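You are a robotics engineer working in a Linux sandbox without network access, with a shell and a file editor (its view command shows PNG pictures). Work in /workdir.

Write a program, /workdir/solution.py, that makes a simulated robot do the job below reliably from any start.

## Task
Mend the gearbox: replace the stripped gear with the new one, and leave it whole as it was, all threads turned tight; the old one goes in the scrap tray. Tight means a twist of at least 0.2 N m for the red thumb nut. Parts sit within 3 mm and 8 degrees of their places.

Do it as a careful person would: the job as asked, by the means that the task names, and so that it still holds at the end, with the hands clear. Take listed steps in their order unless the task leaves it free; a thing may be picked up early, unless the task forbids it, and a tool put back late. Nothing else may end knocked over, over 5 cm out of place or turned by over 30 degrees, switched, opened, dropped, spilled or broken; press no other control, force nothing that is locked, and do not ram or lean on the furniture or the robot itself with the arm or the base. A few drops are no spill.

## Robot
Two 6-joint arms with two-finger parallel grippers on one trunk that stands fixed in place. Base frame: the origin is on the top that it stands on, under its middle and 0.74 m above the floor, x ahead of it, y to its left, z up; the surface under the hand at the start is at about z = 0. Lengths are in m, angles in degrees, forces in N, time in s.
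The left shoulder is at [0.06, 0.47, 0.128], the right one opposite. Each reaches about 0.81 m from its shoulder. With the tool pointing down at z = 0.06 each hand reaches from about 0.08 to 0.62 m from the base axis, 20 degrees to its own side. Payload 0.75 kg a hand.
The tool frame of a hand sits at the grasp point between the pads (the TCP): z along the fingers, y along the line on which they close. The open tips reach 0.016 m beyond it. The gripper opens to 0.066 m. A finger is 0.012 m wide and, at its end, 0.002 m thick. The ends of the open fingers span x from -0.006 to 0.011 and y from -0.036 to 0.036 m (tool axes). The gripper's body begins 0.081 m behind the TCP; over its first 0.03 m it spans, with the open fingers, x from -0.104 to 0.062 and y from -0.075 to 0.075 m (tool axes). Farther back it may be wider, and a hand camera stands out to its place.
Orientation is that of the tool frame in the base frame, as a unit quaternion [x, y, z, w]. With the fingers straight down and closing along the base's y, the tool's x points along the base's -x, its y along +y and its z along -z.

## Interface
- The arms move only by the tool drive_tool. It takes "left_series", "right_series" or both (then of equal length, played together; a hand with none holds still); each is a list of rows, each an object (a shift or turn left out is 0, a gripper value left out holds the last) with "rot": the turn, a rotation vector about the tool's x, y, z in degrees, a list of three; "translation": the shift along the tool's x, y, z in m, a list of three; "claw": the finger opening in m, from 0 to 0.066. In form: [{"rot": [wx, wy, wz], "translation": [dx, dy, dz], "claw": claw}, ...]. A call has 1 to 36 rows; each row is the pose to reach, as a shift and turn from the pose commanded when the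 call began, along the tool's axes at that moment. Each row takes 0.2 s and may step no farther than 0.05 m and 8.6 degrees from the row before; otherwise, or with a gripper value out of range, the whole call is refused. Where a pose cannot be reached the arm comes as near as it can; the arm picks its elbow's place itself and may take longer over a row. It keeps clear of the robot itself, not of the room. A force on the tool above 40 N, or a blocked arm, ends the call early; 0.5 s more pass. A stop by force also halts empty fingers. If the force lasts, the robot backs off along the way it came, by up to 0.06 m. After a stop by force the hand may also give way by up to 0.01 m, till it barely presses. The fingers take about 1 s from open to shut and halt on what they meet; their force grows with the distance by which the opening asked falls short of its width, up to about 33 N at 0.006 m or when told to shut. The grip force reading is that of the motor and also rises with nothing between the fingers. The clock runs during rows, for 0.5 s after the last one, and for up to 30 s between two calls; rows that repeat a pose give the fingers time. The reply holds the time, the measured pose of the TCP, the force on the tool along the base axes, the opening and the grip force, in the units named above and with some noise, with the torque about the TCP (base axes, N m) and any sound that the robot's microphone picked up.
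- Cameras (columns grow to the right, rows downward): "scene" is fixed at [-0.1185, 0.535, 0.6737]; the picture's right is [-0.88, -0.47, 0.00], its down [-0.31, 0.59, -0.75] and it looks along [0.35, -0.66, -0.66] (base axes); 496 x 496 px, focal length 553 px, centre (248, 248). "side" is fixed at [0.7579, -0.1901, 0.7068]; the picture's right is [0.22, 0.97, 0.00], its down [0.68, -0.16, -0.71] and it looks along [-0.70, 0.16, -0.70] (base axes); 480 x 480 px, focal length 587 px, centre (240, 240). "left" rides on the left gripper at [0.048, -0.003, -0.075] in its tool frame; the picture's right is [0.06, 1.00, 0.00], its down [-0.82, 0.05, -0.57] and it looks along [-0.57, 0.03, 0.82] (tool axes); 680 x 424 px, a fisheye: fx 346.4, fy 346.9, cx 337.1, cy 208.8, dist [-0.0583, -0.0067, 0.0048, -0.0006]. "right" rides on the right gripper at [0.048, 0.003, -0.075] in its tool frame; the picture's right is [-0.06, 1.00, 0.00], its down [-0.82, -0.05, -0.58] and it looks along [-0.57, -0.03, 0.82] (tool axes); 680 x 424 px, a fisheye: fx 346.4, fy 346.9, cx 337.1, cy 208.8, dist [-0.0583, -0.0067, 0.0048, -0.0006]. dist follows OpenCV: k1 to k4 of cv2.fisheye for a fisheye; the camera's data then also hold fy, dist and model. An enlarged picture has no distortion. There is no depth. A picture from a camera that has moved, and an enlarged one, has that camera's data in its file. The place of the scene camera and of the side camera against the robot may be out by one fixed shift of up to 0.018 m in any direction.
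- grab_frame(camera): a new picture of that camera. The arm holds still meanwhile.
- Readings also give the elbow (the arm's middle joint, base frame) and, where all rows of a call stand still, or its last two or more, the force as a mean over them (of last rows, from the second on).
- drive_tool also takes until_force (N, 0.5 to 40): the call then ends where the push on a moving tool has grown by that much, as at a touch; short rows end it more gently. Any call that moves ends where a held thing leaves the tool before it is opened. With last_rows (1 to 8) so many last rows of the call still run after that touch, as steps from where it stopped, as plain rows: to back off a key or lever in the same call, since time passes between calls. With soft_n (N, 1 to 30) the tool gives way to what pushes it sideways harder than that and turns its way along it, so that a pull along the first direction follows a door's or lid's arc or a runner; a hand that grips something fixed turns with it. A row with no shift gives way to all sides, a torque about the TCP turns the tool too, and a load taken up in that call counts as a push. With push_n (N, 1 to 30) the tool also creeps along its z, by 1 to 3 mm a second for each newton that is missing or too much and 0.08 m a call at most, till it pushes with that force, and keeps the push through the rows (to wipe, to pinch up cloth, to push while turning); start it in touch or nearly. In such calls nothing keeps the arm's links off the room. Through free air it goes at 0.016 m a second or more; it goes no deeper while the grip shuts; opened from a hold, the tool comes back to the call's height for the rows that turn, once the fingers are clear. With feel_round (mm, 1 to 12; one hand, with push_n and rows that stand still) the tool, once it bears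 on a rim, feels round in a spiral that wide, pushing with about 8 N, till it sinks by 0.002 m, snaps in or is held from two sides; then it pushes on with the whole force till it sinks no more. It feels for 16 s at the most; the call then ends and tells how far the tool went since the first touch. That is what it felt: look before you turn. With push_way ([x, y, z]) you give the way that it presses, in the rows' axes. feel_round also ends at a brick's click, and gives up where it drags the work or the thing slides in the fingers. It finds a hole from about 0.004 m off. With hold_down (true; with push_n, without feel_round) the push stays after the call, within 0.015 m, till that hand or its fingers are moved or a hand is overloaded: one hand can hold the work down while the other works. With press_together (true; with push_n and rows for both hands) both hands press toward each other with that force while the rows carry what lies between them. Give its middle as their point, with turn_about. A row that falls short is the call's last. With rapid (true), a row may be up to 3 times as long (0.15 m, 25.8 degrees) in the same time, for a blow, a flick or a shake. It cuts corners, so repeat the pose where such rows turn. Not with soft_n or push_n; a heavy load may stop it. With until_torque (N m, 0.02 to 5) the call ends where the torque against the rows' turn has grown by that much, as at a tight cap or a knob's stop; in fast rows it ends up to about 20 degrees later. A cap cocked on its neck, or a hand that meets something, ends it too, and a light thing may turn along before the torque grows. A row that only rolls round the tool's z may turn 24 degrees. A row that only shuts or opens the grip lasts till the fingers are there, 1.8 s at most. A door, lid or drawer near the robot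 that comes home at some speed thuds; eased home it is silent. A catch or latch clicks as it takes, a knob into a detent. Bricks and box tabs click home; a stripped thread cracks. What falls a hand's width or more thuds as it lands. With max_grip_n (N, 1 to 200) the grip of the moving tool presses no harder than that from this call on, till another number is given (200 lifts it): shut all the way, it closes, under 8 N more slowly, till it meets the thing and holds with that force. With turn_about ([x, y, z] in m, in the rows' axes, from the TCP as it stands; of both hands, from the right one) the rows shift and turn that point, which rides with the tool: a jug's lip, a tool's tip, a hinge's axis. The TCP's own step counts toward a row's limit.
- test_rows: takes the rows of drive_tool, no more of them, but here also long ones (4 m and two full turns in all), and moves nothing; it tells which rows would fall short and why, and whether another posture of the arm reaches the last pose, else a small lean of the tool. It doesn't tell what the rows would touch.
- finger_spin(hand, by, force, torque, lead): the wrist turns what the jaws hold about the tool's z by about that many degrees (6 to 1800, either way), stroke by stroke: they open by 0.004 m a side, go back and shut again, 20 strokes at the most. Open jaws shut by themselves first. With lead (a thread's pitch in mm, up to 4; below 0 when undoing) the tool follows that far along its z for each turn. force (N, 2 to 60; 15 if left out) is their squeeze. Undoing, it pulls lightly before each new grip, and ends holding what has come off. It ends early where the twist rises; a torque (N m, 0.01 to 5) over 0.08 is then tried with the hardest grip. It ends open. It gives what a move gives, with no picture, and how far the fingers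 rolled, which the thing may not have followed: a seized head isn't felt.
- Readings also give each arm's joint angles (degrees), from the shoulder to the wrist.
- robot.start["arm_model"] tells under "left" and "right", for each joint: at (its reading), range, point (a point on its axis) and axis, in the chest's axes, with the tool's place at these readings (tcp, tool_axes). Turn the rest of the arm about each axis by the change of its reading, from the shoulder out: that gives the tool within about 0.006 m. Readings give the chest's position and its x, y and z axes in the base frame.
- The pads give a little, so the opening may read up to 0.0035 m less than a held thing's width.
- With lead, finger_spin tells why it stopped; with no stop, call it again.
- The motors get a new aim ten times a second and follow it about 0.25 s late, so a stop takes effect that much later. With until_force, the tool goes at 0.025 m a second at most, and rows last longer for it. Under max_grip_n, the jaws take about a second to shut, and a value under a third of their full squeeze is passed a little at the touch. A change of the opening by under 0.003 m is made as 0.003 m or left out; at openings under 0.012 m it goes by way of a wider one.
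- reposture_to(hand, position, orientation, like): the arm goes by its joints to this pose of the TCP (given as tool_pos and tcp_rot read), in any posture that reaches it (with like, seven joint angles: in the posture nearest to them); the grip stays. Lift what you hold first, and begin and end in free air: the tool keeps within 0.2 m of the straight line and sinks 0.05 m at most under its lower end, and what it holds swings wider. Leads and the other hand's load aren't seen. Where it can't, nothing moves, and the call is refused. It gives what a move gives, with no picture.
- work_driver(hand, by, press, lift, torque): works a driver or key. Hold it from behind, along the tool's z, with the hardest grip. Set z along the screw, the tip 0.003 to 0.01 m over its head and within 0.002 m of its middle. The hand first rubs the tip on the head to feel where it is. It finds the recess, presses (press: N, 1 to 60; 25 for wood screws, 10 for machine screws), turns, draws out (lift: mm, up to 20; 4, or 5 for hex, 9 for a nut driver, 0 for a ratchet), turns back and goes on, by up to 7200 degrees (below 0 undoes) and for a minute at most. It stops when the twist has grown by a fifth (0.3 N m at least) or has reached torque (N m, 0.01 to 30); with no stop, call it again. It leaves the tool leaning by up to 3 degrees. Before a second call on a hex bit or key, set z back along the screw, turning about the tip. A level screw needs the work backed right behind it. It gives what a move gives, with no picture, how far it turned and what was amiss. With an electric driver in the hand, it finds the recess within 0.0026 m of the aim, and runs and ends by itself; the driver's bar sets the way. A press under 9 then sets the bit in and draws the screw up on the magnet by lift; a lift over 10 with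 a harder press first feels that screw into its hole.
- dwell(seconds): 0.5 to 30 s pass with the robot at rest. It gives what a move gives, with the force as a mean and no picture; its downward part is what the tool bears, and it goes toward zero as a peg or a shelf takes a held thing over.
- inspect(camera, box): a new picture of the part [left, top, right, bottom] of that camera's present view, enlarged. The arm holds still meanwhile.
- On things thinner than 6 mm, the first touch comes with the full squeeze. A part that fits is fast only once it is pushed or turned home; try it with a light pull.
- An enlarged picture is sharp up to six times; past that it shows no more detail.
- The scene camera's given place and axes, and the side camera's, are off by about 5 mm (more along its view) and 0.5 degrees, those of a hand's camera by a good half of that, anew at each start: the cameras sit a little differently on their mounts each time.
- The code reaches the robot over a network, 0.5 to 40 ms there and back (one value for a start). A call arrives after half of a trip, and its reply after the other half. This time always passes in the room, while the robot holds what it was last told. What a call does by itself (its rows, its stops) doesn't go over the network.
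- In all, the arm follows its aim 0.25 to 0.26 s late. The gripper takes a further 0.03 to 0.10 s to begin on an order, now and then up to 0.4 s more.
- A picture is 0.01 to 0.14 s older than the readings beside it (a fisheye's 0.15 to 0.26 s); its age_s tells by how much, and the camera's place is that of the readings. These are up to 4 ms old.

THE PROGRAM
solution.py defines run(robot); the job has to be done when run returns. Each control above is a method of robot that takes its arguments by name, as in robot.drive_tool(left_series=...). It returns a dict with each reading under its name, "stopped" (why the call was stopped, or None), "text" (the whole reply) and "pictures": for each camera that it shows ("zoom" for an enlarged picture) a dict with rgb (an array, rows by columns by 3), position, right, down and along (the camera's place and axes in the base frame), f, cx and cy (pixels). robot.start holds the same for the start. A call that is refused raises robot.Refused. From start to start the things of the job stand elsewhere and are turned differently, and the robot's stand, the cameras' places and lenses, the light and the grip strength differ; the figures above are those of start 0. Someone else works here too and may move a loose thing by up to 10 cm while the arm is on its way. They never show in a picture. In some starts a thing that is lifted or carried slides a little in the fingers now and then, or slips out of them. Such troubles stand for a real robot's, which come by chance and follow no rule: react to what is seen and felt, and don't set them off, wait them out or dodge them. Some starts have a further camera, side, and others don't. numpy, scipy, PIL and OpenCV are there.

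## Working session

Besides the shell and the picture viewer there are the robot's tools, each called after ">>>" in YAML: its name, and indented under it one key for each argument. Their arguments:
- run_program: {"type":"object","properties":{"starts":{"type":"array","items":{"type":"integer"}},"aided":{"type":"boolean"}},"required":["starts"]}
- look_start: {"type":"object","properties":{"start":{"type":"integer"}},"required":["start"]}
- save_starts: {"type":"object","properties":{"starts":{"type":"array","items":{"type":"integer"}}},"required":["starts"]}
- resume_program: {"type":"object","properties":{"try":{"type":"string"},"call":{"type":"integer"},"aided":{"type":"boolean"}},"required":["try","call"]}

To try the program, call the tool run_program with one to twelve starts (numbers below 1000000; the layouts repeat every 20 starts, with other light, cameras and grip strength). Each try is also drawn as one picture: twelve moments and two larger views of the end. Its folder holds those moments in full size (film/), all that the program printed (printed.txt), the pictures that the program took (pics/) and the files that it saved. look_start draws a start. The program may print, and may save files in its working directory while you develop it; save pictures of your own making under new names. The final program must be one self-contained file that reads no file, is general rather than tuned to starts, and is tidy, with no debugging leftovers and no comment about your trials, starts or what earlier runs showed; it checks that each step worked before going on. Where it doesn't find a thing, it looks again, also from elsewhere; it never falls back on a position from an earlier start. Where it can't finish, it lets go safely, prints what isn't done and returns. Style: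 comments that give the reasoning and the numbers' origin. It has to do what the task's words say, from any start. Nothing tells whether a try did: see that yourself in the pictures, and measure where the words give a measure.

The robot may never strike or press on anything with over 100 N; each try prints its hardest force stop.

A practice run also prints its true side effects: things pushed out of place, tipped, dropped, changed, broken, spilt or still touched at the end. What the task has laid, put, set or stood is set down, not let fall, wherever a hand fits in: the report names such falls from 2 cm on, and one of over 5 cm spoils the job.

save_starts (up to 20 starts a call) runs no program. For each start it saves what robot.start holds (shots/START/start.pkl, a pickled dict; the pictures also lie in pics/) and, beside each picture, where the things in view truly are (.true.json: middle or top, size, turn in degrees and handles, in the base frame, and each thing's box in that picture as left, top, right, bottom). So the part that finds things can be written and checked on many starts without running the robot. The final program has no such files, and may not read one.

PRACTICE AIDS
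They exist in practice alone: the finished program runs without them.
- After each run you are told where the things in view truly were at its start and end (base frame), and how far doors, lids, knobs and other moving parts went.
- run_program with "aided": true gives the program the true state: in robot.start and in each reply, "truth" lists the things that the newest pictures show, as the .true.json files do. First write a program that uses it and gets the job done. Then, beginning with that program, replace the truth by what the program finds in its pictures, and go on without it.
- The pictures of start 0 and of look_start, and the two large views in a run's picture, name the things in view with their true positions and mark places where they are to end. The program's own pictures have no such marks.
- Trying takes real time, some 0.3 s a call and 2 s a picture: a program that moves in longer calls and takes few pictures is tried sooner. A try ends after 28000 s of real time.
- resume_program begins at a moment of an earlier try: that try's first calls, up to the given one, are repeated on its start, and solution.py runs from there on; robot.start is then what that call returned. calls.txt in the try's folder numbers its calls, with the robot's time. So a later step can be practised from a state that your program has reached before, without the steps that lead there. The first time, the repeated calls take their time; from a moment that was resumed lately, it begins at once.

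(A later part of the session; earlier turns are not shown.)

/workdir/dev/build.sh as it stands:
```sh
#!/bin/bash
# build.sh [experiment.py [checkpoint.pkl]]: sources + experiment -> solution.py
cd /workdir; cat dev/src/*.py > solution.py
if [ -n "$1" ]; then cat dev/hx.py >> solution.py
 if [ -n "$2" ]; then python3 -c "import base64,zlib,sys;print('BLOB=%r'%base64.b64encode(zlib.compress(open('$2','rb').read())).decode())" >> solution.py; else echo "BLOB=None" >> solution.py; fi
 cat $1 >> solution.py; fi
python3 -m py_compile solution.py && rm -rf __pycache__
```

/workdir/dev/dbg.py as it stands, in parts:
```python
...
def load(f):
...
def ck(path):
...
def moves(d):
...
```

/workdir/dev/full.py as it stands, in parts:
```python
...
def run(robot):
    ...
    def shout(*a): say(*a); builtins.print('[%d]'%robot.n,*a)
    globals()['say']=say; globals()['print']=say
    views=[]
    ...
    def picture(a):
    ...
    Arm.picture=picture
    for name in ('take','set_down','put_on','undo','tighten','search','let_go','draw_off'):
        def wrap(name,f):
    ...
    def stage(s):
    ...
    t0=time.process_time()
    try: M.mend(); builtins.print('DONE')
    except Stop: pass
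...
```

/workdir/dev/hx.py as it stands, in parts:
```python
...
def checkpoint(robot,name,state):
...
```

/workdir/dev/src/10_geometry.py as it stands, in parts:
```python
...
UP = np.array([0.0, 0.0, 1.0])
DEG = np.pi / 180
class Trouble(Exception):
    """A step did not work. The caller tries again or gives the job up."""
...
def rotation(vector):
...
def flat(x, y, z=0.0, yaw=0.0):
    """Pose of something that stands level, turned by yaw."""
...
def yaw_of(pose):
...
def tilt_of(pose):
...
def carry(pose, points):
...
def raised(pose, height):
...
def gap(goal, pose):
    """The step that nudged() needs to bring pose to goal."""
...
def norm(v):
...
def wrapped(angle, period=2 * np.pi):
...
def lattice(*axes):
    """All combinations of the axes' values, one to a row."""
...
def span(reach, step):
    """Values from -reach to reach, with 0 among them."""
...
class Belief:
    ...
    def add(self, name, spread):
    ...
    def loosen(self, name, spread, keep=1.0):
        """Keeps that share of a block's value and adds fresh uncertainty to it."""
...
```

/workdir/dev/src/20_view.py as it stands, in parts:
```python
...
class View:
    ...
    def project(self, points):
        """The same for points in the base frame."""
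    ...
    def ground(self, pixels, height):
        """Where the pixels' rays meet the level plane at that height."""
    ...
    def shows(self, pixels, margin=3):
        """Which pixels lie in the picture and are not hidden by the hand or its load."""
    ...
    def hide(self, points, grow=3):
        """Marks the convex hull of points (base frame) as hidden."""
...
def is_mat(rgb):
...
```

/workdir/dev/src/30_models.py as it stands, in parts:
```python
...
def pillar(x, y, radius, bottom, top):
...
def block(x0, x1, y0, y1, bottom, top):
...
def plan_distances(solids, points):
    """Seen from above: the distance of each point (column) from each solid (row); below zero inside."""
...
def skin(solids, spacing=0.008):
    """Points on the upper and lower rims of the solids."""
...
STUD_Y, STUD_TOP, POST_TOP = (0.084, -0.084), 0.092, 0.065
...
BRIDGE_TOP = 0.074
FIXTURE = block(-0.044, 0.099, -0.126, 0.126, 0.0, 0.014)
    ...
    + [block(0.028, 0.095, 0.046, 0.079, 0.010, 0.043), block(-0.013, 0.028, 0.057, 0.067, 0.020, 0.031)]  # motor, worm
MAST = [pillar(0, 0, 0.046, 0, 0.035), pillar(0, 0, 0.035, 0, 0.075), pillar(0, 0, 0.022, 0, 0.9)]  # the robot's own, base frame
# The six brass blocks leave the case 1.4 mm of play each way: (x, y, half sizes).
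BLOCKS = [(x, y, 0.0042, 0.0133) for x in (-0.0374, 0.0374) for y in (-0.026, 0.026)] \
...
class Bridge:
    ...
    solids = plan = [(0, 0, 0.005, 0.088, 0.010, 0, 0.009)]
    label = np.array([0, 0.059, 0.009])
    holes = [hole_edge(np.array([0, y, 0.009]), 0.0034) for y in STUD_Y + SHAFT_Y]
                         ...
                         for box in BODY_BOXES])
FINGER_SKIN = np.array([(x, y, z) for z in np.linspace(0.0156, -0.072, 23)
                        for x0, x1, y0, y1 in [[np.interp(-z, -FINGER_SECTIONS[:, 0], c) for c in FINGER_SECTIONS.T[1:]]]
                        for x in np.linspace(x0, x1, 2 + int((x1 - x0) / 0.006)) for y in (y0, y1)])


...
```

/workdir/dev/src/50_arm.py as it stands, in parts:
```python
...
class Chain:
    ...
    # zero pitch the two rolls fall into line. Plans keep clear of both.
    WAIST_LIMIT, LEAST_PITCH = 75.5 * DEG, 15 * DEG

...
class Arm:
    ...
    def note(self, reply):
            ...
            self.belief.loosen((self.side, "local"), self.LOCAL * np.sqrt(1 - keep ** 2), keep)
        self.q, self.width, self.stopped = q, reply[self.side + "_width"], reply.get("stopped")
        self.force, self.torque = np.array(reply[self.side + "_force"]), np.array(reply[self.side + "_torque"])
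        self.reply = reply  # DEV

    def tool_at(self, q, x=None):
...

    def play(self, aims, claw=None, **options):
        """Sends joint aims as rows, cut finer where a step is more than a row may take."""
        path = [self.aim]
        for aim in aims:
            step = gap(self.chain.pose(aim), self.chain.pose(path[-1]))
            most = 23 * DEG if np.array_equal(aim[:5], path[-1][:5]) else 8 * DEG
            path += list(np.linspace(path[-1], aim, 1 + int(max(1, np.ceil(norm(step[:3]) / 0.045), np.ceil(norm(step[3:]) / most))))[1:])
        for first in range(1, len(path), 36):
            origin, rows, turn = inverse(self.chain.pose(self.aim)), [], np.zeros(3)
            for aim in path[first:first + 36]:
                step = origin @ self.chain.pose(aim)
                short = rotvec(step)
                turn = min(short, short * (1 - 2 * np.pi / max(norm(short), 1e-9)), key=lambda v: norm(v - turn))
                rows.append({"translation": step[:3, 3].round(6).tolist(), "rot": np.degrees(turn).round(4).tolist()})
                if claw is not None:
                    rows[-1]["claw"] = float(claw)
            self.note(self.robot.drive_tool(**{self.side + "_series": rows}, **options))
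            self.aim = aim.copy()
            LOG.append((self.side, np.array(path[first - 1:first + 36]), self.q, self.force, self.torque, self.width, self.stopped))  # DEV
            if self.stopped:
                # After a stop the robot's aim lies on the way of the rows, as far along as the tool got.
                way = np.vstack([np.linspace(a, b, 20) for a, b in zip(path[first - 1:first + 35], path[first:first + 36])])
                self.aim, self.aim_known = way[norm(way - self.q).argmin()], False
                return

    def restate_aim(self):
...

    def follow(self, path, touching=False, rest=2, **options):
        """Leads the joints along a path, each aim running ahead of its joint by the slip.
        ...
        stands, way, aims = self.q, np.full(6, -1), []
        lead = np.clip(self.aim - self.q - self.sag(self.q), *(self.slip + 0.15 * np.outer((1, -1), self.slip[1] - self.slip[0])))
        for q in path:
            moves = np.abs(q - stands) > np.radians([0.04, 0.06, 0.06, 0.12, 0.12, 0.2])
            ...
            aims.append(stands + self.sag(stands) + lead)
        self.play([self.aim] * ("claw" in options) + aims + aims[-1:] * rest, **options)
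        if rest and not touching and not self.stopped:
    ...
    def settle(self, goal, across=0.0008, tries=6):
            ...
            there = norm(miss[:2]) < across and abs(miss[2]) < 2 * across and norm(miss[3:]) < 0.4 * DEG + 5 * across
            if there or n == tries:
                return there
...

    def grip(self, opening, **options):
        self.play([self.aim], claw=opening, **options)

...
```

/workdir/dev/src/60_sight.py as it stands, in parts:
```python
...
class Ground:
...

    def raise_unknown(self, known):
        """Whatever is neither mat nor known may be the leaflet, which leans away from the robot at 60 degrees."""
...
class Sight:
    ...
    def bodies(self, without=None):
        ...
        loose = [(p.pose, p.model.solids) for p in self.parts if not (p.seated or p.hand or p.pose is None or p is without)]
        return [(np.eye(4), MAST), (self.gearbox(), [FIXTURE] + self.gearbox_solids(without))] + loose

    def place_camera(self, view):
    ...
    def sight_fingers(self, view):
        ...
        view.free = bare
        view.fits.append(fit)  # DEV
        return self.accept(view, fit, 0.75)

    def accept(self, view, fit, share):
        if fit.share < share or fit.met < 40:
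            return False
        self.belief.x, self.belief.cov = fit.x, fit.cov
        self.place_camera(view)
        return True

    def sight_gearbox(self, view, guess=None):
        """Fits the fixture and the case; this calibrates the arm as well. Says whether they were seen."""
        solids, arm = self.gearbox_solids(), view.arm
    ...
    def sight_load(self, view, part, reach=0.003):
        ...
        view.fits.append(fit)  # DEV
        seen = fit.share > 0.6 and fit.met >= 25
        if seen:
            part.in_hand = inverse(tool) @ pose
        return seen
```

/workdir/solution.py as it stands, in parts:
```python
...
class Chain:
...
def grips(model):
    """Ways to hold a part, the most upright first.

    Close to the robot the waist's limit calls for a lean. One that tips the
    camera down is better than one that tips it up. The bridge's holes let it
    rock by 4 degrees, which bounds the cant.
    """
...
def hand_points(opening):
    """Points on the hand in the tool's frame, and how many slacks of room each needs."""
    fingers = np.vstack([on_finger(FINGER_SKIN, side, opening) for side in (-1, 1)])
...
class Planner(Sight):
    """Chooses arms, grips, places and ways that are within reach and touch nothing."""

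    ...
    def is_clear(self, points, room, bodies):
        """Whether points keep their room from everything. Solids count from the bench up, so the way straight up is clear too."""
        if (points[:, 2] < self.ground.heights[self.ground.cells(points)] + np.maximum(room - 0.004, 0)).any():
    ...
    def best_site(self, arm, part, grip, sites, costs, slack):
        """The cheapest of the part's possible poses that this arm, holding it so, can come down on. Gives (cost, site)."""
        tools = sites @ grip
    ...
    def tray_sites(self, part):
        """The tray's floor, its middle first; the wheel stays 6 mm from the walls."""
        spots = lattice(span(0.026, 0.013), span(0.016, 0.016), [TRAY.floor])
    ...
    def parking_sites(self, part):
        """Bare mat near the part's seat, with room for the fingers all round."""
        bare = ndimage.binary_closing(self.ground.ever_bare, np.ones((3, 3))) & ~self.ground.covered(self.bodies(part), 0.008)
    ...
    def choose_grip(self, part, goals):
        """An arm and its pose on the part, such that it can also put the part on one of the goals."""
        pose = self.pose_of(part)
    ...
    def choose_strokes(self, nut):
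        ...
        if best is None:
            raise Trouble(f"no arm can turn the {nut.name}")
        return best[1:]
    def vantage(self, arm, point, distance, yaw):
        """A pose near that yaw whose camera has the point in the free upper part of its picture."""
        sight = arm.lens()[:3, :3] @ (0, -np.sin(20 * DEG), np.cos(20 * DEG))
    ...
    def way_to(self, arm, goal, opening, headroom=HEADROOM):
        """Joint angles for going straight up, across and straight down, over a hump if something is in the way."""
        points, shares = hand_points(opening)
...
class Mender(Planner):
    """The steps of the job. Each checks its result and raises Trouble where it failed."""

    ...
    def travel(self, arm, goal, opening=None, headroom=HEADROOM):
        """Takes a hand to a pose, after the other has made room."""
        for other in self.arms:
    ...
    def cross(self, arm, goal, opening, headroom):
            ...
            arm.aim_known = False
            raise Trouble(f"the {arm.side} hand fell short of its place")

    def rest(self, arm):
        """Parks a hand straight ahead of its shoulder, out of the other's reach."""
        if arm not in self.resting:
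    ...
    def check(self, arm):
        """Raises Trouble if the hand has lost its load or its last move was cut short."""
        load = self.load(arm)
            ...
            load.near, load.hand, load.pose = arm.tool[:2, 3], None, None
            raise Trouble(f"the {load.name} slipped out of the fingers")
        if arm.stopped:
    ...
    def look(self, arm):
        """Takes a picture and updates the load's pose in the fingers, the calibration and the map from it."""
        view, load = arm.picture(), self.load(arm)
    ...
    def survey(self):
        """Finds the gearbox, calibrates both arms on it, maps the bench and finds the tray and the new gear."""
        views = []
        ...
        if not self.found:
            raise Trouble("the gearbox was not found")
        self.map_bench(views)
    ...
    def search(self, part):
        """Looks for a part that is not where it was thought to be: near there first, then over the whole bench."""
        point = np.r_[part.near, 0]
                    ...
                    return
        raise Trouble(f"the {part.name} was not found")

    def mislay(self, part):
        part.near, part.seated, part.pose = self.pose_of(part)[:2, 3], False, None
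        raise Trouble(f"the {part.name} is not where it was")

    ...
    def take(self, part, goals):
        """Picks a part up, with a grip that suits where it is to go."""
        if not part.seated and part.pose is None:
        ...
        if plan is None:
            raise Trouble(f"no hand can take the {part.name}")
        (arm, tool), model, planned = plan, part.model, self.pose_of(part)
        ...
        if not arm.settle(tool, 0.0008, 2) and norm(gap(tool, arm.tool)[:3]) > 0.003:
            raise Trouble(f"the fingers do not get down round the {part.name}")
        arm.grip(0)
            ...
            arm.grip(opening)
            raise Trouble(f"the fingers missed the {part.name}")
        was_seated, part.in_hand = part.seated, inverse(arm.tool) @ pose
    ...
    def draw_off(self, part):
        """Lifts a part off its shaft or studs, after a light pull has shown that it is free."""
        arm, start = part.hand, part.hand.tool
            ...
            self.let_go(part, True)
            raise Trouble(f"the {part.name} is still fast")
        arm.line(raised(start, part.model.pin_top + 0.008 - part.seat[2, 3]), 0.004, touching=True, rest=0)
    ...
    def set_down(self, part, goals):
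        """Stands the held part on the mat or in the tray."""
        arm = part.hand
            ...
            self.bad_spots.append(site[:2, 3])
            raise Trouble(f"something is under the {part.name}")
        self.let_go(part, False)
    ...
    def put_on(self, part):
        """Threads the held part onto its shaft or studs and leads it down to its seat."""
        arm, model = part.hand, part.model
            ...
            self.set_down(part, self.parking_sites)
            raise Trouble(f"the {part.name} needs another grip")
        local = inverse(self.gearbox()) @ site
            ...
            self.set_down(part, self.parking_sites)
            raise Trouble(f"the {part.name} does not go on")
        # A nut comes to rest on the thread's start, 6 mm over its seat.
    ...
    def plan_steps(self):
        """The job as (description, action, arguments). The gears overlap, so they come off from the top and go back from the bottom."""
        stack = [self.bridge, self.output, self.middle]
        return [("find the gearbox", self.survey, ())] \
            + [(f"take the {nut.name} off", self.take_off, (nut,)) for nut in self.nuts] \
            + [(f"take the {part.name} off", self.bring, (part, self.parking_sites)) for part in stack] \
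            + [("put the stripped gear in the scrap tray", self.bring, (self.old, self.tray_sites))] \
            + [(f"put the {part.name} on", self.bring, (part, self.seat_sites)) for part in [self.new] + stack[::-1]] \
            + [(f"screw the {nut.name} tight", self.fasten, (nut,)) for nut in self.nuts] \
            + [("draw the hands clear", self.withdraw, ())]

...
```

```bash
cd /workdir; cat > /tmp/a.py <<'E'
exec(open('/workdir/dev/dbg.py').read())
for S in (1,7,8,11,12,2):
    d=f'runs/027_start{S}'; st=pickle.load(open(f'shots/{S}/start.pkl','rb')); C={s:Chain(st,s) for s in('left','right')}
    out=[];last=None
    for n,(side,path,q,f,t,w,stop) in moves(d).items():
        if n<175 and 0.023<w<0.028 and len(path)>6:
            P=C[side].pose(q); P0=C[side].pose(path[0]); turn=wrapped(np.arctan2(-P[0,1],P[1,1])-np.arctan2(-P0[0,1],P0[1,1]))/DEG
            if abs(turn)>50 and norm(P[:3,3]-P0[:3,3])<0.025:
                if last is None or n-last>6: out.append('\n  %s lean %.0f turn %.0f:'%(side,np.degrees(np.arccos(-P[2,2])),turn))
                out.append('%d/%d(%.0f)'%(round(-100*t@P[:3,2]),round(100*t[2]),P[2,3]*1e3)); last=n
    print(S,' '.join(out))
E
python3 /tmp/a.py; grep "stroke\|step" runs/027_start1/log.txt | head -24 | cut -d']' -f2 | tr -s ' ' | tr '\n' ';'
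```

```text
1 
  left lean 2 turn 179: 0/1(95) -5/-5(95) 0/0(95) -4/-4(95) -6/-6(94) -2/-2(95) -6/-6(94) -2/-2(94) -4/-4(94) 1/1(94) -2/-2(94) 1/1(94) -2/-2(94) 
  right lean 13 turn 120: -6/-9(92) -6/-8(92) -10/-11(92) -5/-6(92) -3/-5(92) -7/-9(92) -11/-11(92) -9/-10(92) -5/-7(93) -9/-11(92) -4/-10(93) -9/-10(92) -5/-8(93) -10/-10(93) -8/-9(93) -5/-7(93) -3/-5(93) -5/-7(93) -1/-4(97) -4/-7(97)
7 
  left lean 8 turn 105: 1/-3(93) 4/-2(94) 6/-1(94) -5/-10(94) -4/-6(94) -7/-7(94) -1/-4(93) 0/-3(94) -3/-9(94) -1/-6(94) -2/-7(94) -4/-7(94) -1/-3(94) 0/-4(94) -2/-7(94) -4/-5(94) -7/-8(94) 1/-4(94) 5/-2(94) -1/-6(94) 1/-3(93) -3/-6(94) -4/-7(93) 
  right lean 2 turn 179: -11/-11(93) -6/-6(92) -2/-3(91) -3/-4(91) 1/0(91) 1/0(91) 5/3(91)
8 
  left lean 9 turn 105: -2/-10(100) 0/-6(99) -6/-10(100) -1/-10(99) 2/-2(99) 0/-8(99) 4/-5(99) 4/-2(99) 3/-5(100) 1/-7(100) -1/-9(99) 4/-4(100) -3/-10(100) 3/-5(100) -3/-8(100) -1/-8(100) 3/-3(100) 0/-6(100) 1/-4(100) -1/-8(100) -2/-6(100) -1/-6(99) 0/-4(100) 
  right lean 3 turn 179: -4/-6(95) -6/-5(93) -3/-4(94) -3/-3(94) -1/-1(94) -1/-1(93) 1/0(93) 1/1(93) -4/-4(93) -2/-3(93) 3/3(93) 1/1(92) -1/-1(92)
11 
  left lean 12 turn 90: 3/-4(92) -1/0(92) 3/-4(92) 7/0(92) 4/-5(92) 3/-5(92) -6/-5(93) 3/-5(92) -3/-8(92) -1/-7(91) -5/-6(92) 4/-6(92) -1/-4(91) 2/-5(92) -3/-7(92) 3/-2(91) 8/-2(92) 5/-2(91) -6/-9(92) 3/-3(91) 0/-3(91) 1/-3(91) 3/-4(91) -3/-6(91) 2/-2(91) -1/-5(91) 
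  right lean 2 turn 165: -5/-5(95) -3/-4(95) -4/-4(94) -5/-6(95) -6/-6(94) -5/-5(94) -6/-7(95) -10/-10(94) -7/-7(95) -8/-8(95) -5/-6(94) -5/-5(94) -7/-7(95) 1/1(94) -5/-5(94)
12 
  right lean 31 turn 90: -16/-11(94) 2/-16(94) -15/-13(94) -7/-13(94) 7/-13(93) 7/-15(94) 15/-12(93) 4/-17(93) 12/-14(93) 0/-15(93) 9/-14(93) 0/-17(93) -2/-17(93) -3/-16(93) -15/-15(95) 5/-18(93) -4/-19(93) 3/-17(93) 0/-16(94) -3/-17(93) -13/-23(94) -1/-16(94) -5/-15(94) -5/-19(94) -1/-10(96) -3/-14(96) 
  right lean 18 turn 120: 5/-8(96) 0/-10(95) -5/-11(95) 0/-8(96) -14/-13(96) -17/-13(94) -5/-12(95) -11/-12(96) -4/-10(95) -8/-9(95) -16/-10(94) -3/-9(94) -5/-12(95) -10/-14(94) -4/-11(95) -6/-9(94) -7/-12(95) -9/-11(94) -11/-14(94) -7/-8(94)
2 
  left lean 3 turn 179: -5/-5(94) -5/-6(93) 1/1(93) -4/-5(93) 0/-1(92) -4/-4(92) -1/-2(92) -4/-4(92) -7/-6(92) 1/1(92) -2/-1(92) 0/0(91) 2/3(90) 
  right lean 3 turn 179: -3/-5(96) -1/-1(96) -6/-7(96) -5/-6(96) 2/2(96) -6/-6(96) -8/-8(96) 2/2(96) -6/-6(96) -7/-6(95) -3/-4(96) -6/-4(96) -3/-4(96)
 stroke -0.01 0.026 0 False; stroke 0.02 0.0259 0 False; stroke -0.15 0.0247 23 True; step 0.14 0.0247 22; stroke -0.12 0.025 23 True; step 0.25 0.025 22; step 0.19 0.025 21; step 0.25 0.025 20; step 0.39 0.025 19; step 0.29 0.025 18; step 0.44 0.025 17; stroke -0.15 0.026 13 True; step 0.03 0.026 12; stroke -0.13 0.0259 6 True; step 0.11 0.0259 5; stroke -0.04 0.0 0 False; stroke 0.03 0.0 0 False; stroke -0.02 0.0 0 False; stroke -0.03 0.0 0 False; stroke -0.04 0.0 0 False; stroke -0.02 0.0 0 False; stroke -0.02 0.0 0 False; stroke 0.01 0.0 0 False; stroke -0.01 0.0 0 False;
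```

```bash
cd /workdir; python3 dev/mv.py 027_start9 391 403 | cut -c1-190; sed -n '/take middle gear/,/CK 09/p' runs/027_start1/log.txt | tail -14; grep -h "seat?\|not seen" runs/027*/log.txt | cut -c1-100
```

```text
391 r 9 at [200.6 -17.   90. ] aim-sag [-1.3 -0.8 -5.4] lag [ 0.  -0.8 -0.3  0.2  0.2 64.2] F [-0.9 -2.2  1. ] T [39 -5 -3] w25.9 y45 l0 stopped in row 8 (right hand):
392 r 1 at [200.5 -17.   90. ] aim-sag [-1.2 -0.8 -5.4] lag [ 0.  -0.8 -0.3  0.2  0.2  1.4] F [-0.6 -0.6  0.4] T [-12   9   4] w25.9 y42 l0 
393 r 7 at [200.2 -16.5  89.8] aim-sag [-0.9 -1.3 -5.2] lag [-0.  -0.8 -0.4  0.2  0.4  0.2] F [1.7 7.  3.4] T [-29   7  -3] w37.8 y161 l0 
394 r 9 at [200.4 -16.4  89.9] aim-sag [-1.1 -1.4 -5.3] lag [ -0.   -0.7  -0.4   0.2   0.4 127.5] F [-0.4  0.8 -0.3] T [-9  1 -7] w26.2 y108 l0 stopped in row 4 (right hand):
395 r 1 at [200.4 -16.3  89.8] aim-sag [-1.1 -1.5 -5.2] lag [-0.  -0.8 -0.3  0.2  0.5  1.3] F [1.8 5.  0.9] T [-29  18   7] w26.2 y102 l0 
396 r 4 at [198.5 -15.7  90. ] aim-sag [ 0.8 -2.1 -5.4] lag [-0.2 -0.7 -0.4  0.1  0.5 -0.2] F [-1.4 -2.7 -1.3] T [17  1 -1] w38.1 y161 l0 
397 r 9 at [200.6 -16.1  90.1] aim-sag [-1.3 -1.8 -5.5] lag [ 0.  -0.7 -0.3  0.2  0.5 79. ] F [-0.3  1.2  0. ] T [-23   3  -9] w26.2 y60 l0 stopped in row 7 (right hand):
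398 r 1 at [200.6 -16.1  90. ] aim-sag [-1.3 -1.8 -5.4] lag [-0.  -0.8 -0.3  0.2  0.5  1.2] F [2.  4.7 0.8] T [-41   7   9] w26.2 y57 l0 
399 r 6 at [186.5 -12.6  89.5] aim-sag [12.9 -5.2 -4.9] lag [-1.3 -0.8 -0.4 -1.   0.4 -0.9] F [-8.9  1.3  0.9] T [ -5   7 -19] w38.6 y161 l1 
400 r 9 at [184.9  -8.   93.2] aim-sag [14.4 -9.8 -8.6] lag [-1.5 -0.7  0.1 -1.2  0.8  0.9] F [-5.  10.4  4.3] T [-10   6   1] w0.0 y-17 l2 
401 r 9 at [200.8 -15.3  92.6] aim-sag [-1.5 -2.5 -8. ] lag [-0.  -0.7  0.   0.2  0.2 -0.1] F [1.  3.2 1.9] T [-10   7  -3] w38.1 y161 l0 
402 r 9 at [201.4 -16.9  90.7] aim-sag [-2.1 -0.9 -6.1] lag [ 0.1 -0.7 -0.3  0.4  0.3  1.2] F [0.  0.9 0.9] T [-15  17   4] w26.2 y-18 l0 
403 r 9 at [200.8 -16.2  90.8] aim-sag [-1.5 -1.6 -6.2] lag [-0.  -0.7 -0.3  0.3  0.4  0.2] F [0.4 1.8 1.6] T [-13   4  -3] w38.3 y161 l0 
[333 703] CK 08 call 333 t 702.8
[333 703] take middle gear None
[338 712] TROUBLE the middle gear is not where it was
[338 712] Again: the middle gear is not where it was.
     v338 left [(0.0, 0), (0.0, 0), (0.04, 7)]
[338 712] take middle gear None
[338 712] search middle gear None
     v342 left [(0.95, 40)]
     v345 left [(0.0, 0), (0.0, 0), (0.89, 141)]
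[348 727] put_on middle gear left
     v352 left [(0.93, 115), (0.99, 254)]
[355 743] let_go middle gear left
     v360 left [(0.96, 303), (0.76, 127)]
[360 749] CK 09 call 360 t 748.9
[447 764] seat? first nut [[ 0.989  0.147 -0.     0.206]
```

```bash
cd /workdir; cat > dev/e12.py <<'E'
def run(robot):
    robot=Counted(robot); M=Mender(robot); arm=M.arms[1]; f=open('log.txt','w')
    M.rest(M.arms[0]); M.cross(arm,frame(hand_turn(0),(0.2,-0.3,0.25)),0.031,0.22)
    def test(T):
        s=inverse(arm.chain.pose(arm.aim))@T
        return robot.test_rows(right_series=[{"translation":s[:3,3].tolist(),"rot":np.degrees(rotvec(s)).tolist()}])
    r=test(frame(hand_turn(0,14*DEG),(0.062,-0.319,0.028))); print({k:v for k,v in r.items() if k!='truth'},file=f)
    r=test(frame(hand_turn(0),(0.2,-0.3,0.028))); print({k:v for k,v in r.items() if k!='truth'},file=f); good=r['text']
    for az in (60,):
      for z in (0.02,0.12):
        for lean in (0,20):
          row=[]
          for yaw in range(-135,181,45):
            a,b=0.08,0.28
            for _ in range(6):
                d=(a+b)/2; T=frame(hand_turn((az+yaw)*DEG,lean*DEG),np.r_[arm.chain.shoulder[:2]+d*radial(np.array([az*DEG]))[0,:2],z])
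                t=test(T)['text']
                if t[:25]==good[:25]: b=d
                else: a=d; why=t
            T=frame(hand_turn((az+yaw)*DEG,lean*DEG),np.r_[arm.chain.shoulder[:2]+b*radial(np.array([az*DEG]))[0,:2],z])
            print(az,z,lean,yaw,round(b,3),(arm.chain.joints(T)/DEG).round(),why[:110],file=f)
E
dev/build.sh /workdir/dev/e12.py; grep -c "def run" solution.py
```

```text
1
```

>>> run_program:
  starts: [0]

```text
start 0: the program ran to its end; ended at 16 s after 198 calls; force stops 0; side effects: none; picture: runs/028_start0/film.png
truly, at the start (base frame, m): new gear middle [0.281, -0.282, 0.011], turned -120.0 degrees; middle gear middle [0.25, -0.052, 0.042], turned -90.0 degrees; output gear middle [0.25, -0.088, 0.053], turned -90.0 degrees; bearing bridge middle [0.25, -0.05, 0.07], turned -90.0 degrees; red thumb nut middle [0.25, 0.034, 0.081], turned -90.0 degrees; red thumb nut middle [0.25, -0.134, 0.081], turned -90.0 degrees; stripped gear middle [0.25, -0.016, 0.031], turned -90.0 degrees; scrap tray top [0.233, 0.209, 0.004], turned -72.0 degrees; leaflet middle [0.47, -0.124, 0.133], turned -86.0 degrees; scrap tray middle [0.233, 0.209, 0.015], turned -72.0 degrees; gearbox case middle [0.281, -0.05, 0.05], turned -90.0 degrees
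truly, at the end (base frame, m): new gear middle [0.281, -0.282, 0.011], turned -120.0 degrees; middle gear middle [0.25, -0.052, 0.042], turned -90.0 degrees; output gear middle [0.25, -0.088, 0.053], turned -90.0 degrees; bearing bridge middle [0.25, -0.05, 0.07], turned -90.0 degrees; red thumb nut middle [0.25, 0.034, 0.081], turned -90.0 degrees; red thumb nut middle [0.25, -0.134, 0.081], turned -90.0 degrees; stripped gear middle [0.25, -0.016, 0.031], turned -90.0 degrees; scrap tray top [0.233, 0.209, 0.004], turned -72.0 degrees; limit switch middle [0.427, 0.545, 0.013], turned -90.0 degrees; scrap tray middle [0.233, 0.209, 0.015], turned -72.0 degrees; parts bin middle [0.5, 0.5, 0.043], turned -92.0 degrees; leaflet middle [0.47, -0.124, 0.133], turned -86.0 degrees; gearbox case middle [0.281, -0.05, 0.05], turned -90.0 degrees
```

```bash
cd /workdir; cut -c1-900 runs/028*/log.txt | head -2;  tail -n +3 runs/028*/log.txt | cut -c1-170
```

```text
{'stopped': None, 'text': 'every row is in reach', 'every row is in reach': '', 'pictures': {}}
{'stopped': None, 'text': 'every row is in reach', 'every row is in reach': '', 'pictures': {}}
60 0.02 0 -135 0.158 [ 60. -22. 156.  -0.  46. 135.] right hand would fall short: row 1 (row 1: the arm would meet the robot's body; short by 0.014 m and 4.0 degre
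60 0.02 0 -90 0.155 [ 60. -23. 157.  -0.  46.  90.] right hand would fall short: row 1 (row 1: the arm would meet the robot's body; short by 0.006 m and 1.0 degre
60 0.02 0 -45 0.161 [ 60. -21. 156.  -0.  46.  45.] right hand would fall short: row 1 (row 1: the arm would meet the robot's body; short by 0.005 m and 0.0 degre
60 0.02 0 0 0.139 [ 60. -27. 159.  -0.  47.   0.] right hand would fall short: row 1 (row 1: the arm would meet the robot's body; short by 0.015 m and 4.0 degre
60 0.02 0 45 0.155 [ 60. -23. 157.   0.  46. -45.] right hand would fall short: row 1 (row 1: the arm would meet the robot's body; short by 0.008 m and 4.0 degre
60 0.02 0 90 0.158 [ 60. -22. 156.   0.  46. -90.] right hand would fall short: row 1 (row 1: the arm would meet the robot's body; short by 0.017 m and 10.0 degr
60 0.02 0 135 0.28 [  60.    1.  133.    0.   46. -135.] right hand would fall short: row 1 (row 1: joint 6 at its end (1 is at the shoulder); short by 0.07 m and 47.0
60 0.02 0 180 0.28 [  60.    1.  133.    0.   46. -180.] right hand would fall short: row 1 (row 1: joint 6 at its end (1 is at the shoulder); short by 0.006 m and 3.0
60 0.02 20 -135 0.196 [ 42. -20. 158.  31.  37.  93.] right hand would fall short: row 1 (row 1: the arm would meet the robot's body; short by 0.003 m and 1.0 degre
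60 0.02 20 -90 0.183 [ 40. -12. 150.  24.  51.  52.] right hand would fall short: row 1 (row 1: the arm would meet the robot's body; short by 0.003 m and 0.0 degre
60 0.02 20 -45 0.149 [ 46. -10. 149.  12.  59.  23.] right hand would fall short: row 1 (row 1: the arm would meet the robot's body; short by 0.006 m and 1.0 degre
60 0.02 20 0 0.124 [ 60. -12. 151.   0.  61.   0.] right hand would fall short: row 1 (row 1: the arm would meet the robot's body; short by 0.015 m and 4.0 degre
60 0.02 20 45 0.136 [ 75. -12. 151. -12.  59. -23.] right hand would fall short: row 1 (row 1: the arm would meet the robot's body; short by 0.004 m and 2.0 degre
60 0.02 20 90 0.221 [ 77.  -5. 144. -25.  51. -55.] right hand would fall short: row 1 (row 1: the arm would meet the robot's body; short by 0.004 m and 2.0 degre
60 0.02 20 135 0.28 [ 72.  -4. 143. -30.  34. -99.] right hand would fall short: row 1 (row 1: joint 6 at its end (1 is at the shoulder); short by 0.081 m and 54.
60 0.02 20 180 0.252 [  60.  -14.  153.   -0.   21. -180.] right hand would fall short: row 1 (row 1: the arm would meet the robot's body; short by 0.003 m and 2.0 degre
60 0.12 0 -135 0.083 [ 60. -56. 151.  -0.  85. 135.] right hand would fall short: row 1 (row 1: the arm would meet the robot's body; short by 0.003 m and 2.0 degre
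60 0.12 0 -90 0.083 [ 60. -56. 151.  -0.  85.  90.] right hand would fall short: row 1 (row 1: the arm would meet the robot's body; short by 0.003 m and 2.0 degre
60 0.12 0 -45 0.083 [ 60. -56. 151.  -0.  85.  45.] right hand would fall short: row 1 (row 1: the arm would meet the robot's body; short by 0.003 m and 2.0 degre
60 0.12 0 0 0.083 [ 60. -56. 151.  -0.  85.   0.] right hand would fall short: row 1 (row 1: the arm would meet the robot's body; short by 0.003 m and 2.0 degre
60 0.12 0 45 0.083 [ 60. -56. 151.   0.  85. -45.] right hand would fall short: row 1 (row 1: the arm would meet the robot's body; short by 0.003 m and 2.0 degre
60 0.12 0 90 0.083 [ 60. -56. 151.   0.  85. -90.] right hand would fall short: row 1 (row 1: the arm would meet the robot's body; short by 0.003 m and 2.0 degre
60 0.12 0 135 0.28 [  60.  -11.  123.    0.   68. -135.] right hand would fall short: row 1 (row 1: joint 6 at its end (1 is at the shoulder); short by 0.044 m and 47.
60 0.12 0 180 0.28 [  60.  -11.  123.    0.   68. -180.] right hand would fall short: row 1 (row 1: joint 6 at its end (1 is at the shoulder); short by 0.005 m and 4.0
60 0.12 20 -135 0.096 [ 14. -60. 154.  20.  87.  88.] right hand would fall short: row 1 (row 1: the arm would meet the robot's body; short by 0.004 m and 1.0 degre
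60 0.12 20 -90 0.083 [ 21. -49. 151.  15.  91.  49.] right hand would fall short: row 1 (row 1: the arm would meet the robot's body; short by 0.004 m and 1.0 degre
60 0.12 20 -45 0.086 [ 40. -39. 147.   8.  91.  24.] right hand would fall short: row 1 (row 1: the arm would meet the robot's body; short by 0.006 m and 1.0 degre
60 0.12 20 0 0.083 [ 60. -37. 146.   0.  91.   0.] right hand would fall short: row 1 (row 1: the arm would meet the robot's body; short by 0.006 m and 1.0 degre
60 0.12 20 45 0.105 [ 77. -35. 144.  -9.  88. -26.] right hand would fall short: row 1 (row 1: the arm would meet the robot's body; short by 0.004 m and 2.0 degre
60 0.12 20 90 0.218 [ 77. -20. 134. -20.  73. -66.] right hand would fall short: row 1 (row 1: the arm would meet the robot's body; short by 0.004 m and 4.0 degre
60 0.12 20 135 0.28 [  72.  -18.  132.  -20.   56. -113.] right hand would fall short: row 1 (row 1: joint 6 at its end (1 is at the shoulder); short by 0.049 m and 53.
60 0.12 20 180 0.13 [  60.  -62.  155.   -0.   68. -180.] right hand would fall short: row 1 (row 1: joint 6 at its end (1 is at the shoulder); short by 0.003 m and 2.0
```

```bash
cd /workdir; cat > dev/e13.py <<'E'
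def run(robot):
    f=open('log.txt','w')
    def show(r): print(r['text'][:700].replace('\n',' | '),'STOPPED',r['stopped'],[k for k in r],file=f)
    print(robot.start['right_joint angles'],robot.start['right_tool_pos'],file=f)
    show(robot.test_rows(right_series=[{"translation":[0,0,0.012]}]))
    show(robot.drive_tool(right_series=[{"translation":[0,0,0.004*k]} for k in (1,2,3,3)]))
E
dev/build.sh /workdir/dev/e13.py; grep -c "def run" solution.py; python3 -c "
import pickle
s=pickle.load(open('shots/12/start.pkl','rb')); print(s['arm_model']['right']['range'])"
```

```text
1
[[-175.0, 175.0], [-104.0, 70.0], [0.0, 0.0], [2.0, 178.0], [-175.0, 175.0], [-105.0, 126.0], [-175.0, 175.0]]
```

>>> resume_program:
  try: "runs/027_start12"
  call: 343

```text
start 12: the program ran to its end; ended at 818 s after 2 calls; force stops 0; side effects: none; picture: runs/029_start12/film.png
truly, at the start (base frame, m): new gear middle [0.12, -0.255, 0.011], turned 164.0 degrees; middle gear middle [0.1, -0.102, 0.042], turned -90.0 degrees; output gear middle [0.1, -0.138, 0.053], turned -90.0 degrees; bearing bridge middle [0.1, -0.1, 0.07], turned -90.0 degrees; red thumb nut middle [0.1, -0.016, 0.081], turned -90.0 degrees; red thumb nut middle [0.1, -0.184, 0.081], turned -90.0 degrees; stripped gear middle [0.1, -0.066, 0.031], turned -90.0 degrees; scrap tray top [0.182, 0.135, 0.004], turned -96.0 degrees; parts bin middle [0.35, 0.45, 0.043], turned -92.0 degrees; limit switch middle [0.422, 0.405, 0.013], turned -89.0 degrees; limit switch middle [0.334, 0.409, 0.013], turned -94.0 degrees; limit switch middle [0.278, 0.495, 0.013], turned -90.0 degrees; limit switch middle [0.275, 0.41, 0.013], turned -93.0 degrees; leaflet middle [0.36, -0.117,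 0.133], turned -91.0 degrees; hex bolt middle [0.337, -0.616, 0.009], turned -90.0 degrees; hex bolt middle [0.36, -0.616, 0.009], turned -86.0 degrees
truly, at the end (base frame, m): new gear middle [0.1, -0.065, 0.031], turned 163.0 degrees; middle gear middle [0.1, -0.102, 0.042], turned 171.0 degrees; output gear middle [0.06, -0.319, 0.011], turned -121.0 degrees; bearing bridge middle [0.241, -0.418, 0.005], turned 105.0 degrees; red thumb nut middle [0.2, -0.281, 0.008], turned 129.0 degrees; red thumb nut middle [0.141, -0.338, 0.008], turned -140.0 degrees; stripped gear middle [0.181, 0.136, 0.015], turned 180.0 degrees; scrap tray top [0.182, 0.135, 0.004], turned -96.0 degrees; gearbox case middle [0.131, -0.1, 0.05], turned -90.0 degrees; limit switch middle [0.275, 0.41, 0.013], turned -93.0 degrees; limit switch middle [0.278, 0.495, 0.013], turned -90.0 degrees; parts bin middle [0.35, 0.45, 0.043], turned -92.0 degrees; limit switch middle [0.334, 0.409, 0.013], turned -94.0 degrees; limit switch middle [0.422, 0.405, 0.013], turned -89.0 degrees; leaflet middle [0.36, -0.117, 0.133], turned -91.0 degrees; hex bolt middle [0.337, -0.616, 0.009], turned -90.0 degrees
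```

```bash
cd /workdir; cat runs/029*/log.txt
```

```text
[71.6, -26.3, 0.0, 154.8, 15.7, 56.0, 63.5] [0.0632, -0.3196, 0.0424]
right hand would fall short: row 1 (row 1: the arm would meet the robot's body; short by 0.007 m and 0.0 degrees; no clear posture reaches the last pose from here; it does with the tool turned by [-15.0, 0.0, 3.0] degrees about the base axes) STOPPED None ['stopped', 'text', 'right hand would fall short', 'pictures']
clock: 818.1 | left_tool_pos: [0.2554, 0.4349, 0.2614] | left_tcp_rot: [-0.011, 1.0, -0.025, 0.008] | left_force: [-0.2, -0.2, -0.4] | left_torque: [0.02, -0.02, 0.01] | left_width: 0.0661 | left_gripper_force: 0.2 | left_joint angles: [7.4, -30.9, 0.0, 112.2, 2.8, 97.4, 9.0] | left_elbow: [-0.042, 0.483, 0.4161] | right_tool_pos: [0.0637, -0.3174, 0.0409] | right_tcp_rot: [0.011, 0.994, 0.013, -0.112] | right_force: [1.4, -1.4, 4.4] | right_torque: [-0.23, 0.03, 0.11] | right_width: 0.0308 | right_gripper_force: 0.1 | right_joint angles: [71.8, -26.3, 0.0, 155.0, 15.8, 54.8, 63.5] | right_elbow: [0.0348, -0.545, 0.4231] | right hand out of reach, approached as far as the arm can: row 3 (row 3: the arm would meet the robot's STOPPED None ['stopped', 'text', 'clock', 'left_tool_pos', 'left_tcp_rot', 'left_force', 'left_torque', 'left_width', 'left_gripper_force', 'left_joint angles', 'left_elbow', 'right_tool_pos', 'right_tcp_rot', 'right_force', 'right_torque', 'right_width', 'right_gripper_force', 'right_joint angles', 'right_elbow', 'right hand out of reach, approached as far as the arm can', "right joints allow a turn about the tool's z of", 'chest position', 'chest axes', 'pictures']
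```

```bash
cd /workdir/dev; python3 - <<'E'
def edit(p,*pairs):
    s=open(p).read()
    for a,b in pairs:
        assert s.count(a)==1,(p,a,s.count(a))
        s=s.replace(a,b)
    open(p,'w').write(s)
edit('src/30_models.py',
('''FINGER_SKIN = np.array([(x, y, z) for z in np.linspace(0.0156, -0.072, 23)
                        for x0, x1, y0, y1 in [[np.interp(-z, -FINGER_SECTIONS[:, 0], c) for c in FINGER_SECTIONS.T[1:]]]
                        for x in np.linspace(x0, x1, 2 + int((x1 - x0) / 0.006)) for y in (y0, y1)])
''','''# Points all round a finger, closer together than a stud is thick.
FINGER_SKIN = np.vstack([skin([block(*[np.interp(-z, -FINGER_SECTIONS[:, 0], c) for c in FINGER_SECTIONS.T[1:]], z, z)], 0.005)[::2]
                         for z in np.linspace(0.0156, -0.072, 23)])
'''))
edit('src/50_arm.py',
('75.5 * DEG, 15 * DEG','75 * DEG, 15 * DEG'),
('''        self.q, self.width, self.stopped = q, reply[self.side + "_width"], reply.get("stopped")
''','''        self.q, self.width = q, reply[self.side + "_width"]
        self.stopped = "was stopped by force" if reply.get("stopped") else "could not reach" if "out of reach" in reply.get("text", "") else None
'''),
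('''        self.reply = reply  # DEV
''',''),
('''    def play(self, aims, claw=None, **options):
        """Sends joint aims as rows, cut finer where a step is more than a row may take."""
        path = [self.aim]
        for aim in aims:
            step = gap(self.chain.pose(aim), self.chain.pose(path[-1]))
            most = 23 * DEG if np.array_equal(aim[:5], path[-1][:5]) else 8 * DEG
            path += list(np.linspace(path[-1], aim, 1 + int(max(1, np.ceil(norm(step[:3]) / 0.045), np.ceil(norm(step[3:]) / most))))[1:])
        for first in range(1, len(path), 36):
            origin, rows, turn = inverse(self.chain.pose(self.aim)), [], np.zeros(3)
            for aim in path[first:first + 36]:
                step = origin @ self.chain.pose(aim)
                short = rotvec(step)
                turn = min(short, short * (1 - 2 * np.pi / max(norm(short), 1e-9)), key=lambda v: norm(v - turn))
                rows.append({"translation": step[:3, 3].round(6).tolist(), "rot": np.degrees(turn).round(4).tolist()})
                if claw is not None:
                    rows[-1]["claw"] = float(claw)
            self.note(self.robot.drive_tool(**{self.side + "_series": rows}, **options))
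            self.aim = aim.copy()
            LOG.append((self.side, np.array(path[first - 1:first + 36]), self.q, self.force, self.torque, self.width, self.stopped))  # DEV
            if self.stopped:
                # After a stop the robot's aim lies on the way of the rows, as far along as the tool got.
                way = np.vstack([np.linspace(a, b, 20) for a, b in zip(path[first - 1:first + 35], path[first:first + 36])])
                self.aim, self.aim_known = way[norm(way - self.q).argmin()], False
                return
''','''    def play(self, aims, claw=None):
        """Sends joint aims as rows, cut finer where a step is more than a row may take.

        With a `claw`, the arm first eases off, so that the hand does not
        spring or creep, and the fingers move before the aims follow.
        """
        path = [self.aim]
        for aim in ([] if claw is None else [self.eased()] * 2) + list(aims):
            step = gap(self.chain.pose(aim), self.chain.pose(path[-1]))
            most = 23 * DEG if np.array_equal(aim[:5], path[-1][:5]) else 8 * DEG
            path += list(np.linspace(path[-1], aim, 1 + int(max(1, np.ceil(norm(step[:3]) / 0.045), np.ceil(norm(step[3:]) / most))))[1:])
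        for first in range(1, len(path), 36):
            origin, rows, turn = inverse(self.chain.pose(self.aim)), [], np.zeros(3)
            for aim in path[first:first + 36]:
                step = origin @ self.chain.pose(aim)
                short = rotvec(step)
                turn = min(short, short * (1 - 2 * np.pi / max(norm(short), 1e-9)), key=lambda v: norm(v - turn))
                rows.append({"translation": step[:3, 3].round(6).tolist(), "rot": np.degrees(turn).round(4).tolist()})
            if claw is not None and first == 1:
                next(row for before, row in zip(rows, rows[1:]) if row == before)["claw"] = float(claw)
            self.note(self.robot.drive_tool(**{self.side + "_series": rows}))
            self.aim = aim.copy()
            LOG.append((self.side, np.array(path[first - 1:first + 36]), self.q, self.force, self.torque, self.width, self.stopped))  # DEV
            if self.stopped:
                self.aim, self.aim_known = self.q, False  # the robot now aims about where the tool stands
                return
'''),
('''    def follow(self, path, touching=False, rest=2, **options):''','''    def eased(self):
        """The aim in the middle of the joints' friction, at which the tool pushes on nothing."""
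        return self.q + self.sag(self.q) + self.slip.mean(0)

    def give(self):
        """How far to aim past a touch for a light push: half a degree at the shoulder or elbow, some 3 to 6 N."""
        rates = (self.joints_for(raised(self.tool, 0.001)) - self.q)[1:3] / 0.001
        return np.clip(0.5 * DEG / np.abs(rates).max(), 0.0015, 0.004)

    def follow(self, path, touching=False, rest=2, claw=None):'''),
('''        lead = np.clip(self.aim - self.q - self.sag(self.q), *(self.slip + 0.15 * np.outer((1, -1), self.slip[1] - self.slip[0])))
''','''        lead = (self.aim if claw is None else self.eased()) - self.q - self.sag(self.q)
        lead = np.clip(lead, *(self.slip + 0.15 * np.outer((1, -1), self.slip[1] - self.slip[0])))
'''),
('''        self.play([self.aim] * ("claw" in options) + aims + aims[-1:] * rest, **options)''','''        self.play(aims + aims[-1:] * rest, claw)'''),
('''    def grip(self, opening, **options):
        self.play([self.aim], claw=opening, **options)''','''    def grip(self, opening):
        self.play([], opening)'''),
('''            if there or n == tries:''','''            if there or n == tries or self.stopped:'''),
)
edit('src/30_models.py',
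('''MAST = [pillar(0, 0, 0.046, 0, 0.035), pillar(0, 0, 0.035, 0, 0.075), pillar(0, 0, 0.022, 0, 0.9)]  # the robot's own, base frame
''','''# The robot's own camera mast, and an arm's foot with the room that the robot's guard keeps round it.
MAST = [pillar(0, 0, 0.046, 0, 0.035), pillar(0, 0, 0.035, 0, 0.075), pillar(0, 0, 0.022, 0, 0.9)]
FOOT = [pillar(0, 0, 0.118, 0, 0.03), pillar(0, 0, 0.092, 0, 0.17)]
'''))
edit('src/60_sight.py',
('''        return [(np.eye(4), MAST), (self.gearbox(), [FIXTURE] + self.gearbox_solids(without))] + loose
''','''        own = [(np.eye(4), MAST)] + [(flat(*arm.chain.shoulder[:2]), FOOT) for arm in self.arms]
        return own + [(self.gearbox(), [FIXTURE] + self.gearbox_solids(without))] * self.found + loose
'''),
('''        view.fits.append(fit)  # DEV
        return pose if fit.share > 0.55 and fit.met >= 30 else None
''','''        view.fits.append(fit)  # DEV
        say("   part", part.name, round(fit.share, 2), mm(gap(pose, self.pose_of(part))[:3]), "z", mm(pose[2, 3]))  # DEV
        if fit.share < 0.55 or fit.met < 30:
            return None
        return self.label_end(view, pose) if part is self.bridge and not part.seated else pose

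    def label_end(self, view, pose):
        """The bridge's pose, turned end for end if the picture shows its white label at the other end."""
        at = view.project([carry(pose, BRIDGE.label * (1, end, 1)) for end in (1, -1)])
        white = view.shows(at).all(1) * (0.6 - is_blue(view.colours(at)).mean(1))
        return pose @ flat(0, 0, 0, np.pi * (white[1] > white[0] + 0.3))
'''),
('''        seen = fit.share > 0.6 and fit.met >= 25
''','''        seen = fit.share > 0.6 and fit.met >= 25
        say("   load", part.name, round(fit.share, 2), mm(gap(inverse(tool) @ pose, part.in_hand)[:3]), "tilt", round(np.arccos(min(1, (inverse(tool) @ pose)[:3, 2] @ part.in_hand[:3, 2])) / DEG, 1), "w", mm(view.width))  # DEV
'''))
edit('src/30_models.py',('''    label = np.array([0, 0.059, 0.009])''','''    label = lattice(span(0.003, 0.003), 0.059 + span(0.008, 0.004), [0.009])'''))
E
cat > src/70_plan.py <<'E'


# ---------------------------------------------------------------- planning

HEADROOM = STUD_TOP + 0.018  # the hand and its load cross the bench no lower than this
SLACKS = (0.004, 0.0015)  # room round the fingers: ample where it can be had, else tight; the hand's body gets three times that
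SPARE_OPENING = 0.012
TURNS = np.array([flat(0, 0, 0, yaw) for yaw in np.radians(np.arange(-180, 180, 7.5))])
# The bridge's holes let it rock by 4 degrees on the studs, which spares the arm some reach.
CANTS = np.radians([0, -1.5, 1.5, -3, 3])


def grip_pose(model, yaw=0.0, lean=0.0, slide=0.0):
    """The tool's pose in a part's frame. `slide` moves the grip along the bridge.

    The fingers' lowest corner stays at the model's tip height, and the pads'
    middle line meets the part's axis. A nut sits on the tool's own axis
    instead, so that rolling the wrist turns it.
    """
    turn = hand_turn(yaw, lean)
    beyond = (model.grip_height - model.tip_height - TIP_HALF_WIDTH * abs(np.sin(lean))) / np.cos(lean)
    return frame(turn, (0, slide, model.grip_height) + turn @ ((0, 0, beyond) - TIP * (model is not NUT, 1, 1)))


def grips(model):
    """Ways to hold a part, the most upright first.

    Close to the robot the waist's limit calls for a lean. One that tips the
    camera down is better than one that tips it up.
    """
    if model is BRIDGE:
        ways = lattice((-90, 90), span(50, 5), span(0.06, 0.02))
    else:
        ways = lattice([0], span(50, 2.5), [0])
    costs = np.abs(ways) @ (0, 0.1, 40) + 0.7 * (ways[:, 1] < 0)
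    return (grip_pose(model, *ways[k] * (DEG, DEG, 1)) for k in np.argsort(costs, kind="stable"))


def hand_points(opening):
    """Points on the hand in the tool's frame, and how many slacks of room each needs."""
    fingers = np.vstack([on_finger(FINGER_SKIN, side, opening) for side in (-1, 1)])
    return np.vstack([fingers, BODY_POINTS]), np.r_[np.ones(len(fingers)), np.full(len(BODY_POINTS), 3)]


class Planner(Sight):
    """Chooses arms, grips, places and ways that are within reach and touch nothing."""

    def __init__(self, robot):
        super().__init__(robot)
        self.bad_spots = []  # places on the mat that turned out to be taken
        self.bad_poses = []  # poses that a hand failed to get to in the present step

    def load(self, arm):
        return next((part for part in self.parts if part.hand is arm), None)

    def is_clear(self, points, room, bodies):
        """Whether points keep their room from everything. Solids count from the bench up, so the way straight up is clear too."""
        if (points[:, 2] < self.ground.heights[self.ground.cells(points)] + np.maximum(room - 0.004, 0)).any():
            return False
        for pose, solids in bodies:
            tops = np.array(solids)[:, 6:] + pose[2, 3]
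            low = points[:, 2] < tops.max() + room
            near = plan_distances(solids, carry(inverse(pose), points[low])) < room[low]
            if (near & (points[low, 2] < tops + np.maximum(room[low] - 0.003, 0.0003))).any():
                return False
        return True

    def best_site(self, arm, part, grip, sites, costs, slack, leeway=0.0):
        """The cheapest of the part's possible poses that this arm, holding it so, can come down on. Gives (cost, site)."""
        tools = sites @ grip
        q = arm.joints_for(tools)
        usable = arm.chain.allows(q, leeway)
        for bad in self.bad_poses:
            usable &= (norm(tools[:, :2, 3] - bad[:2, 3]) > 0.015) | (norm(tools[:, :3, 0] - bad[:3, 0]) > 20 * DEG)
        usable = np.flatnonzero(usable)
        above = tools[usable]
        above[:, 2, 3] += np.maximum(HEADROOM - sites[usable, 2, 3], 0)
        usable = usable[arm.chain.allows(arm.joints_for(above), leeway)]
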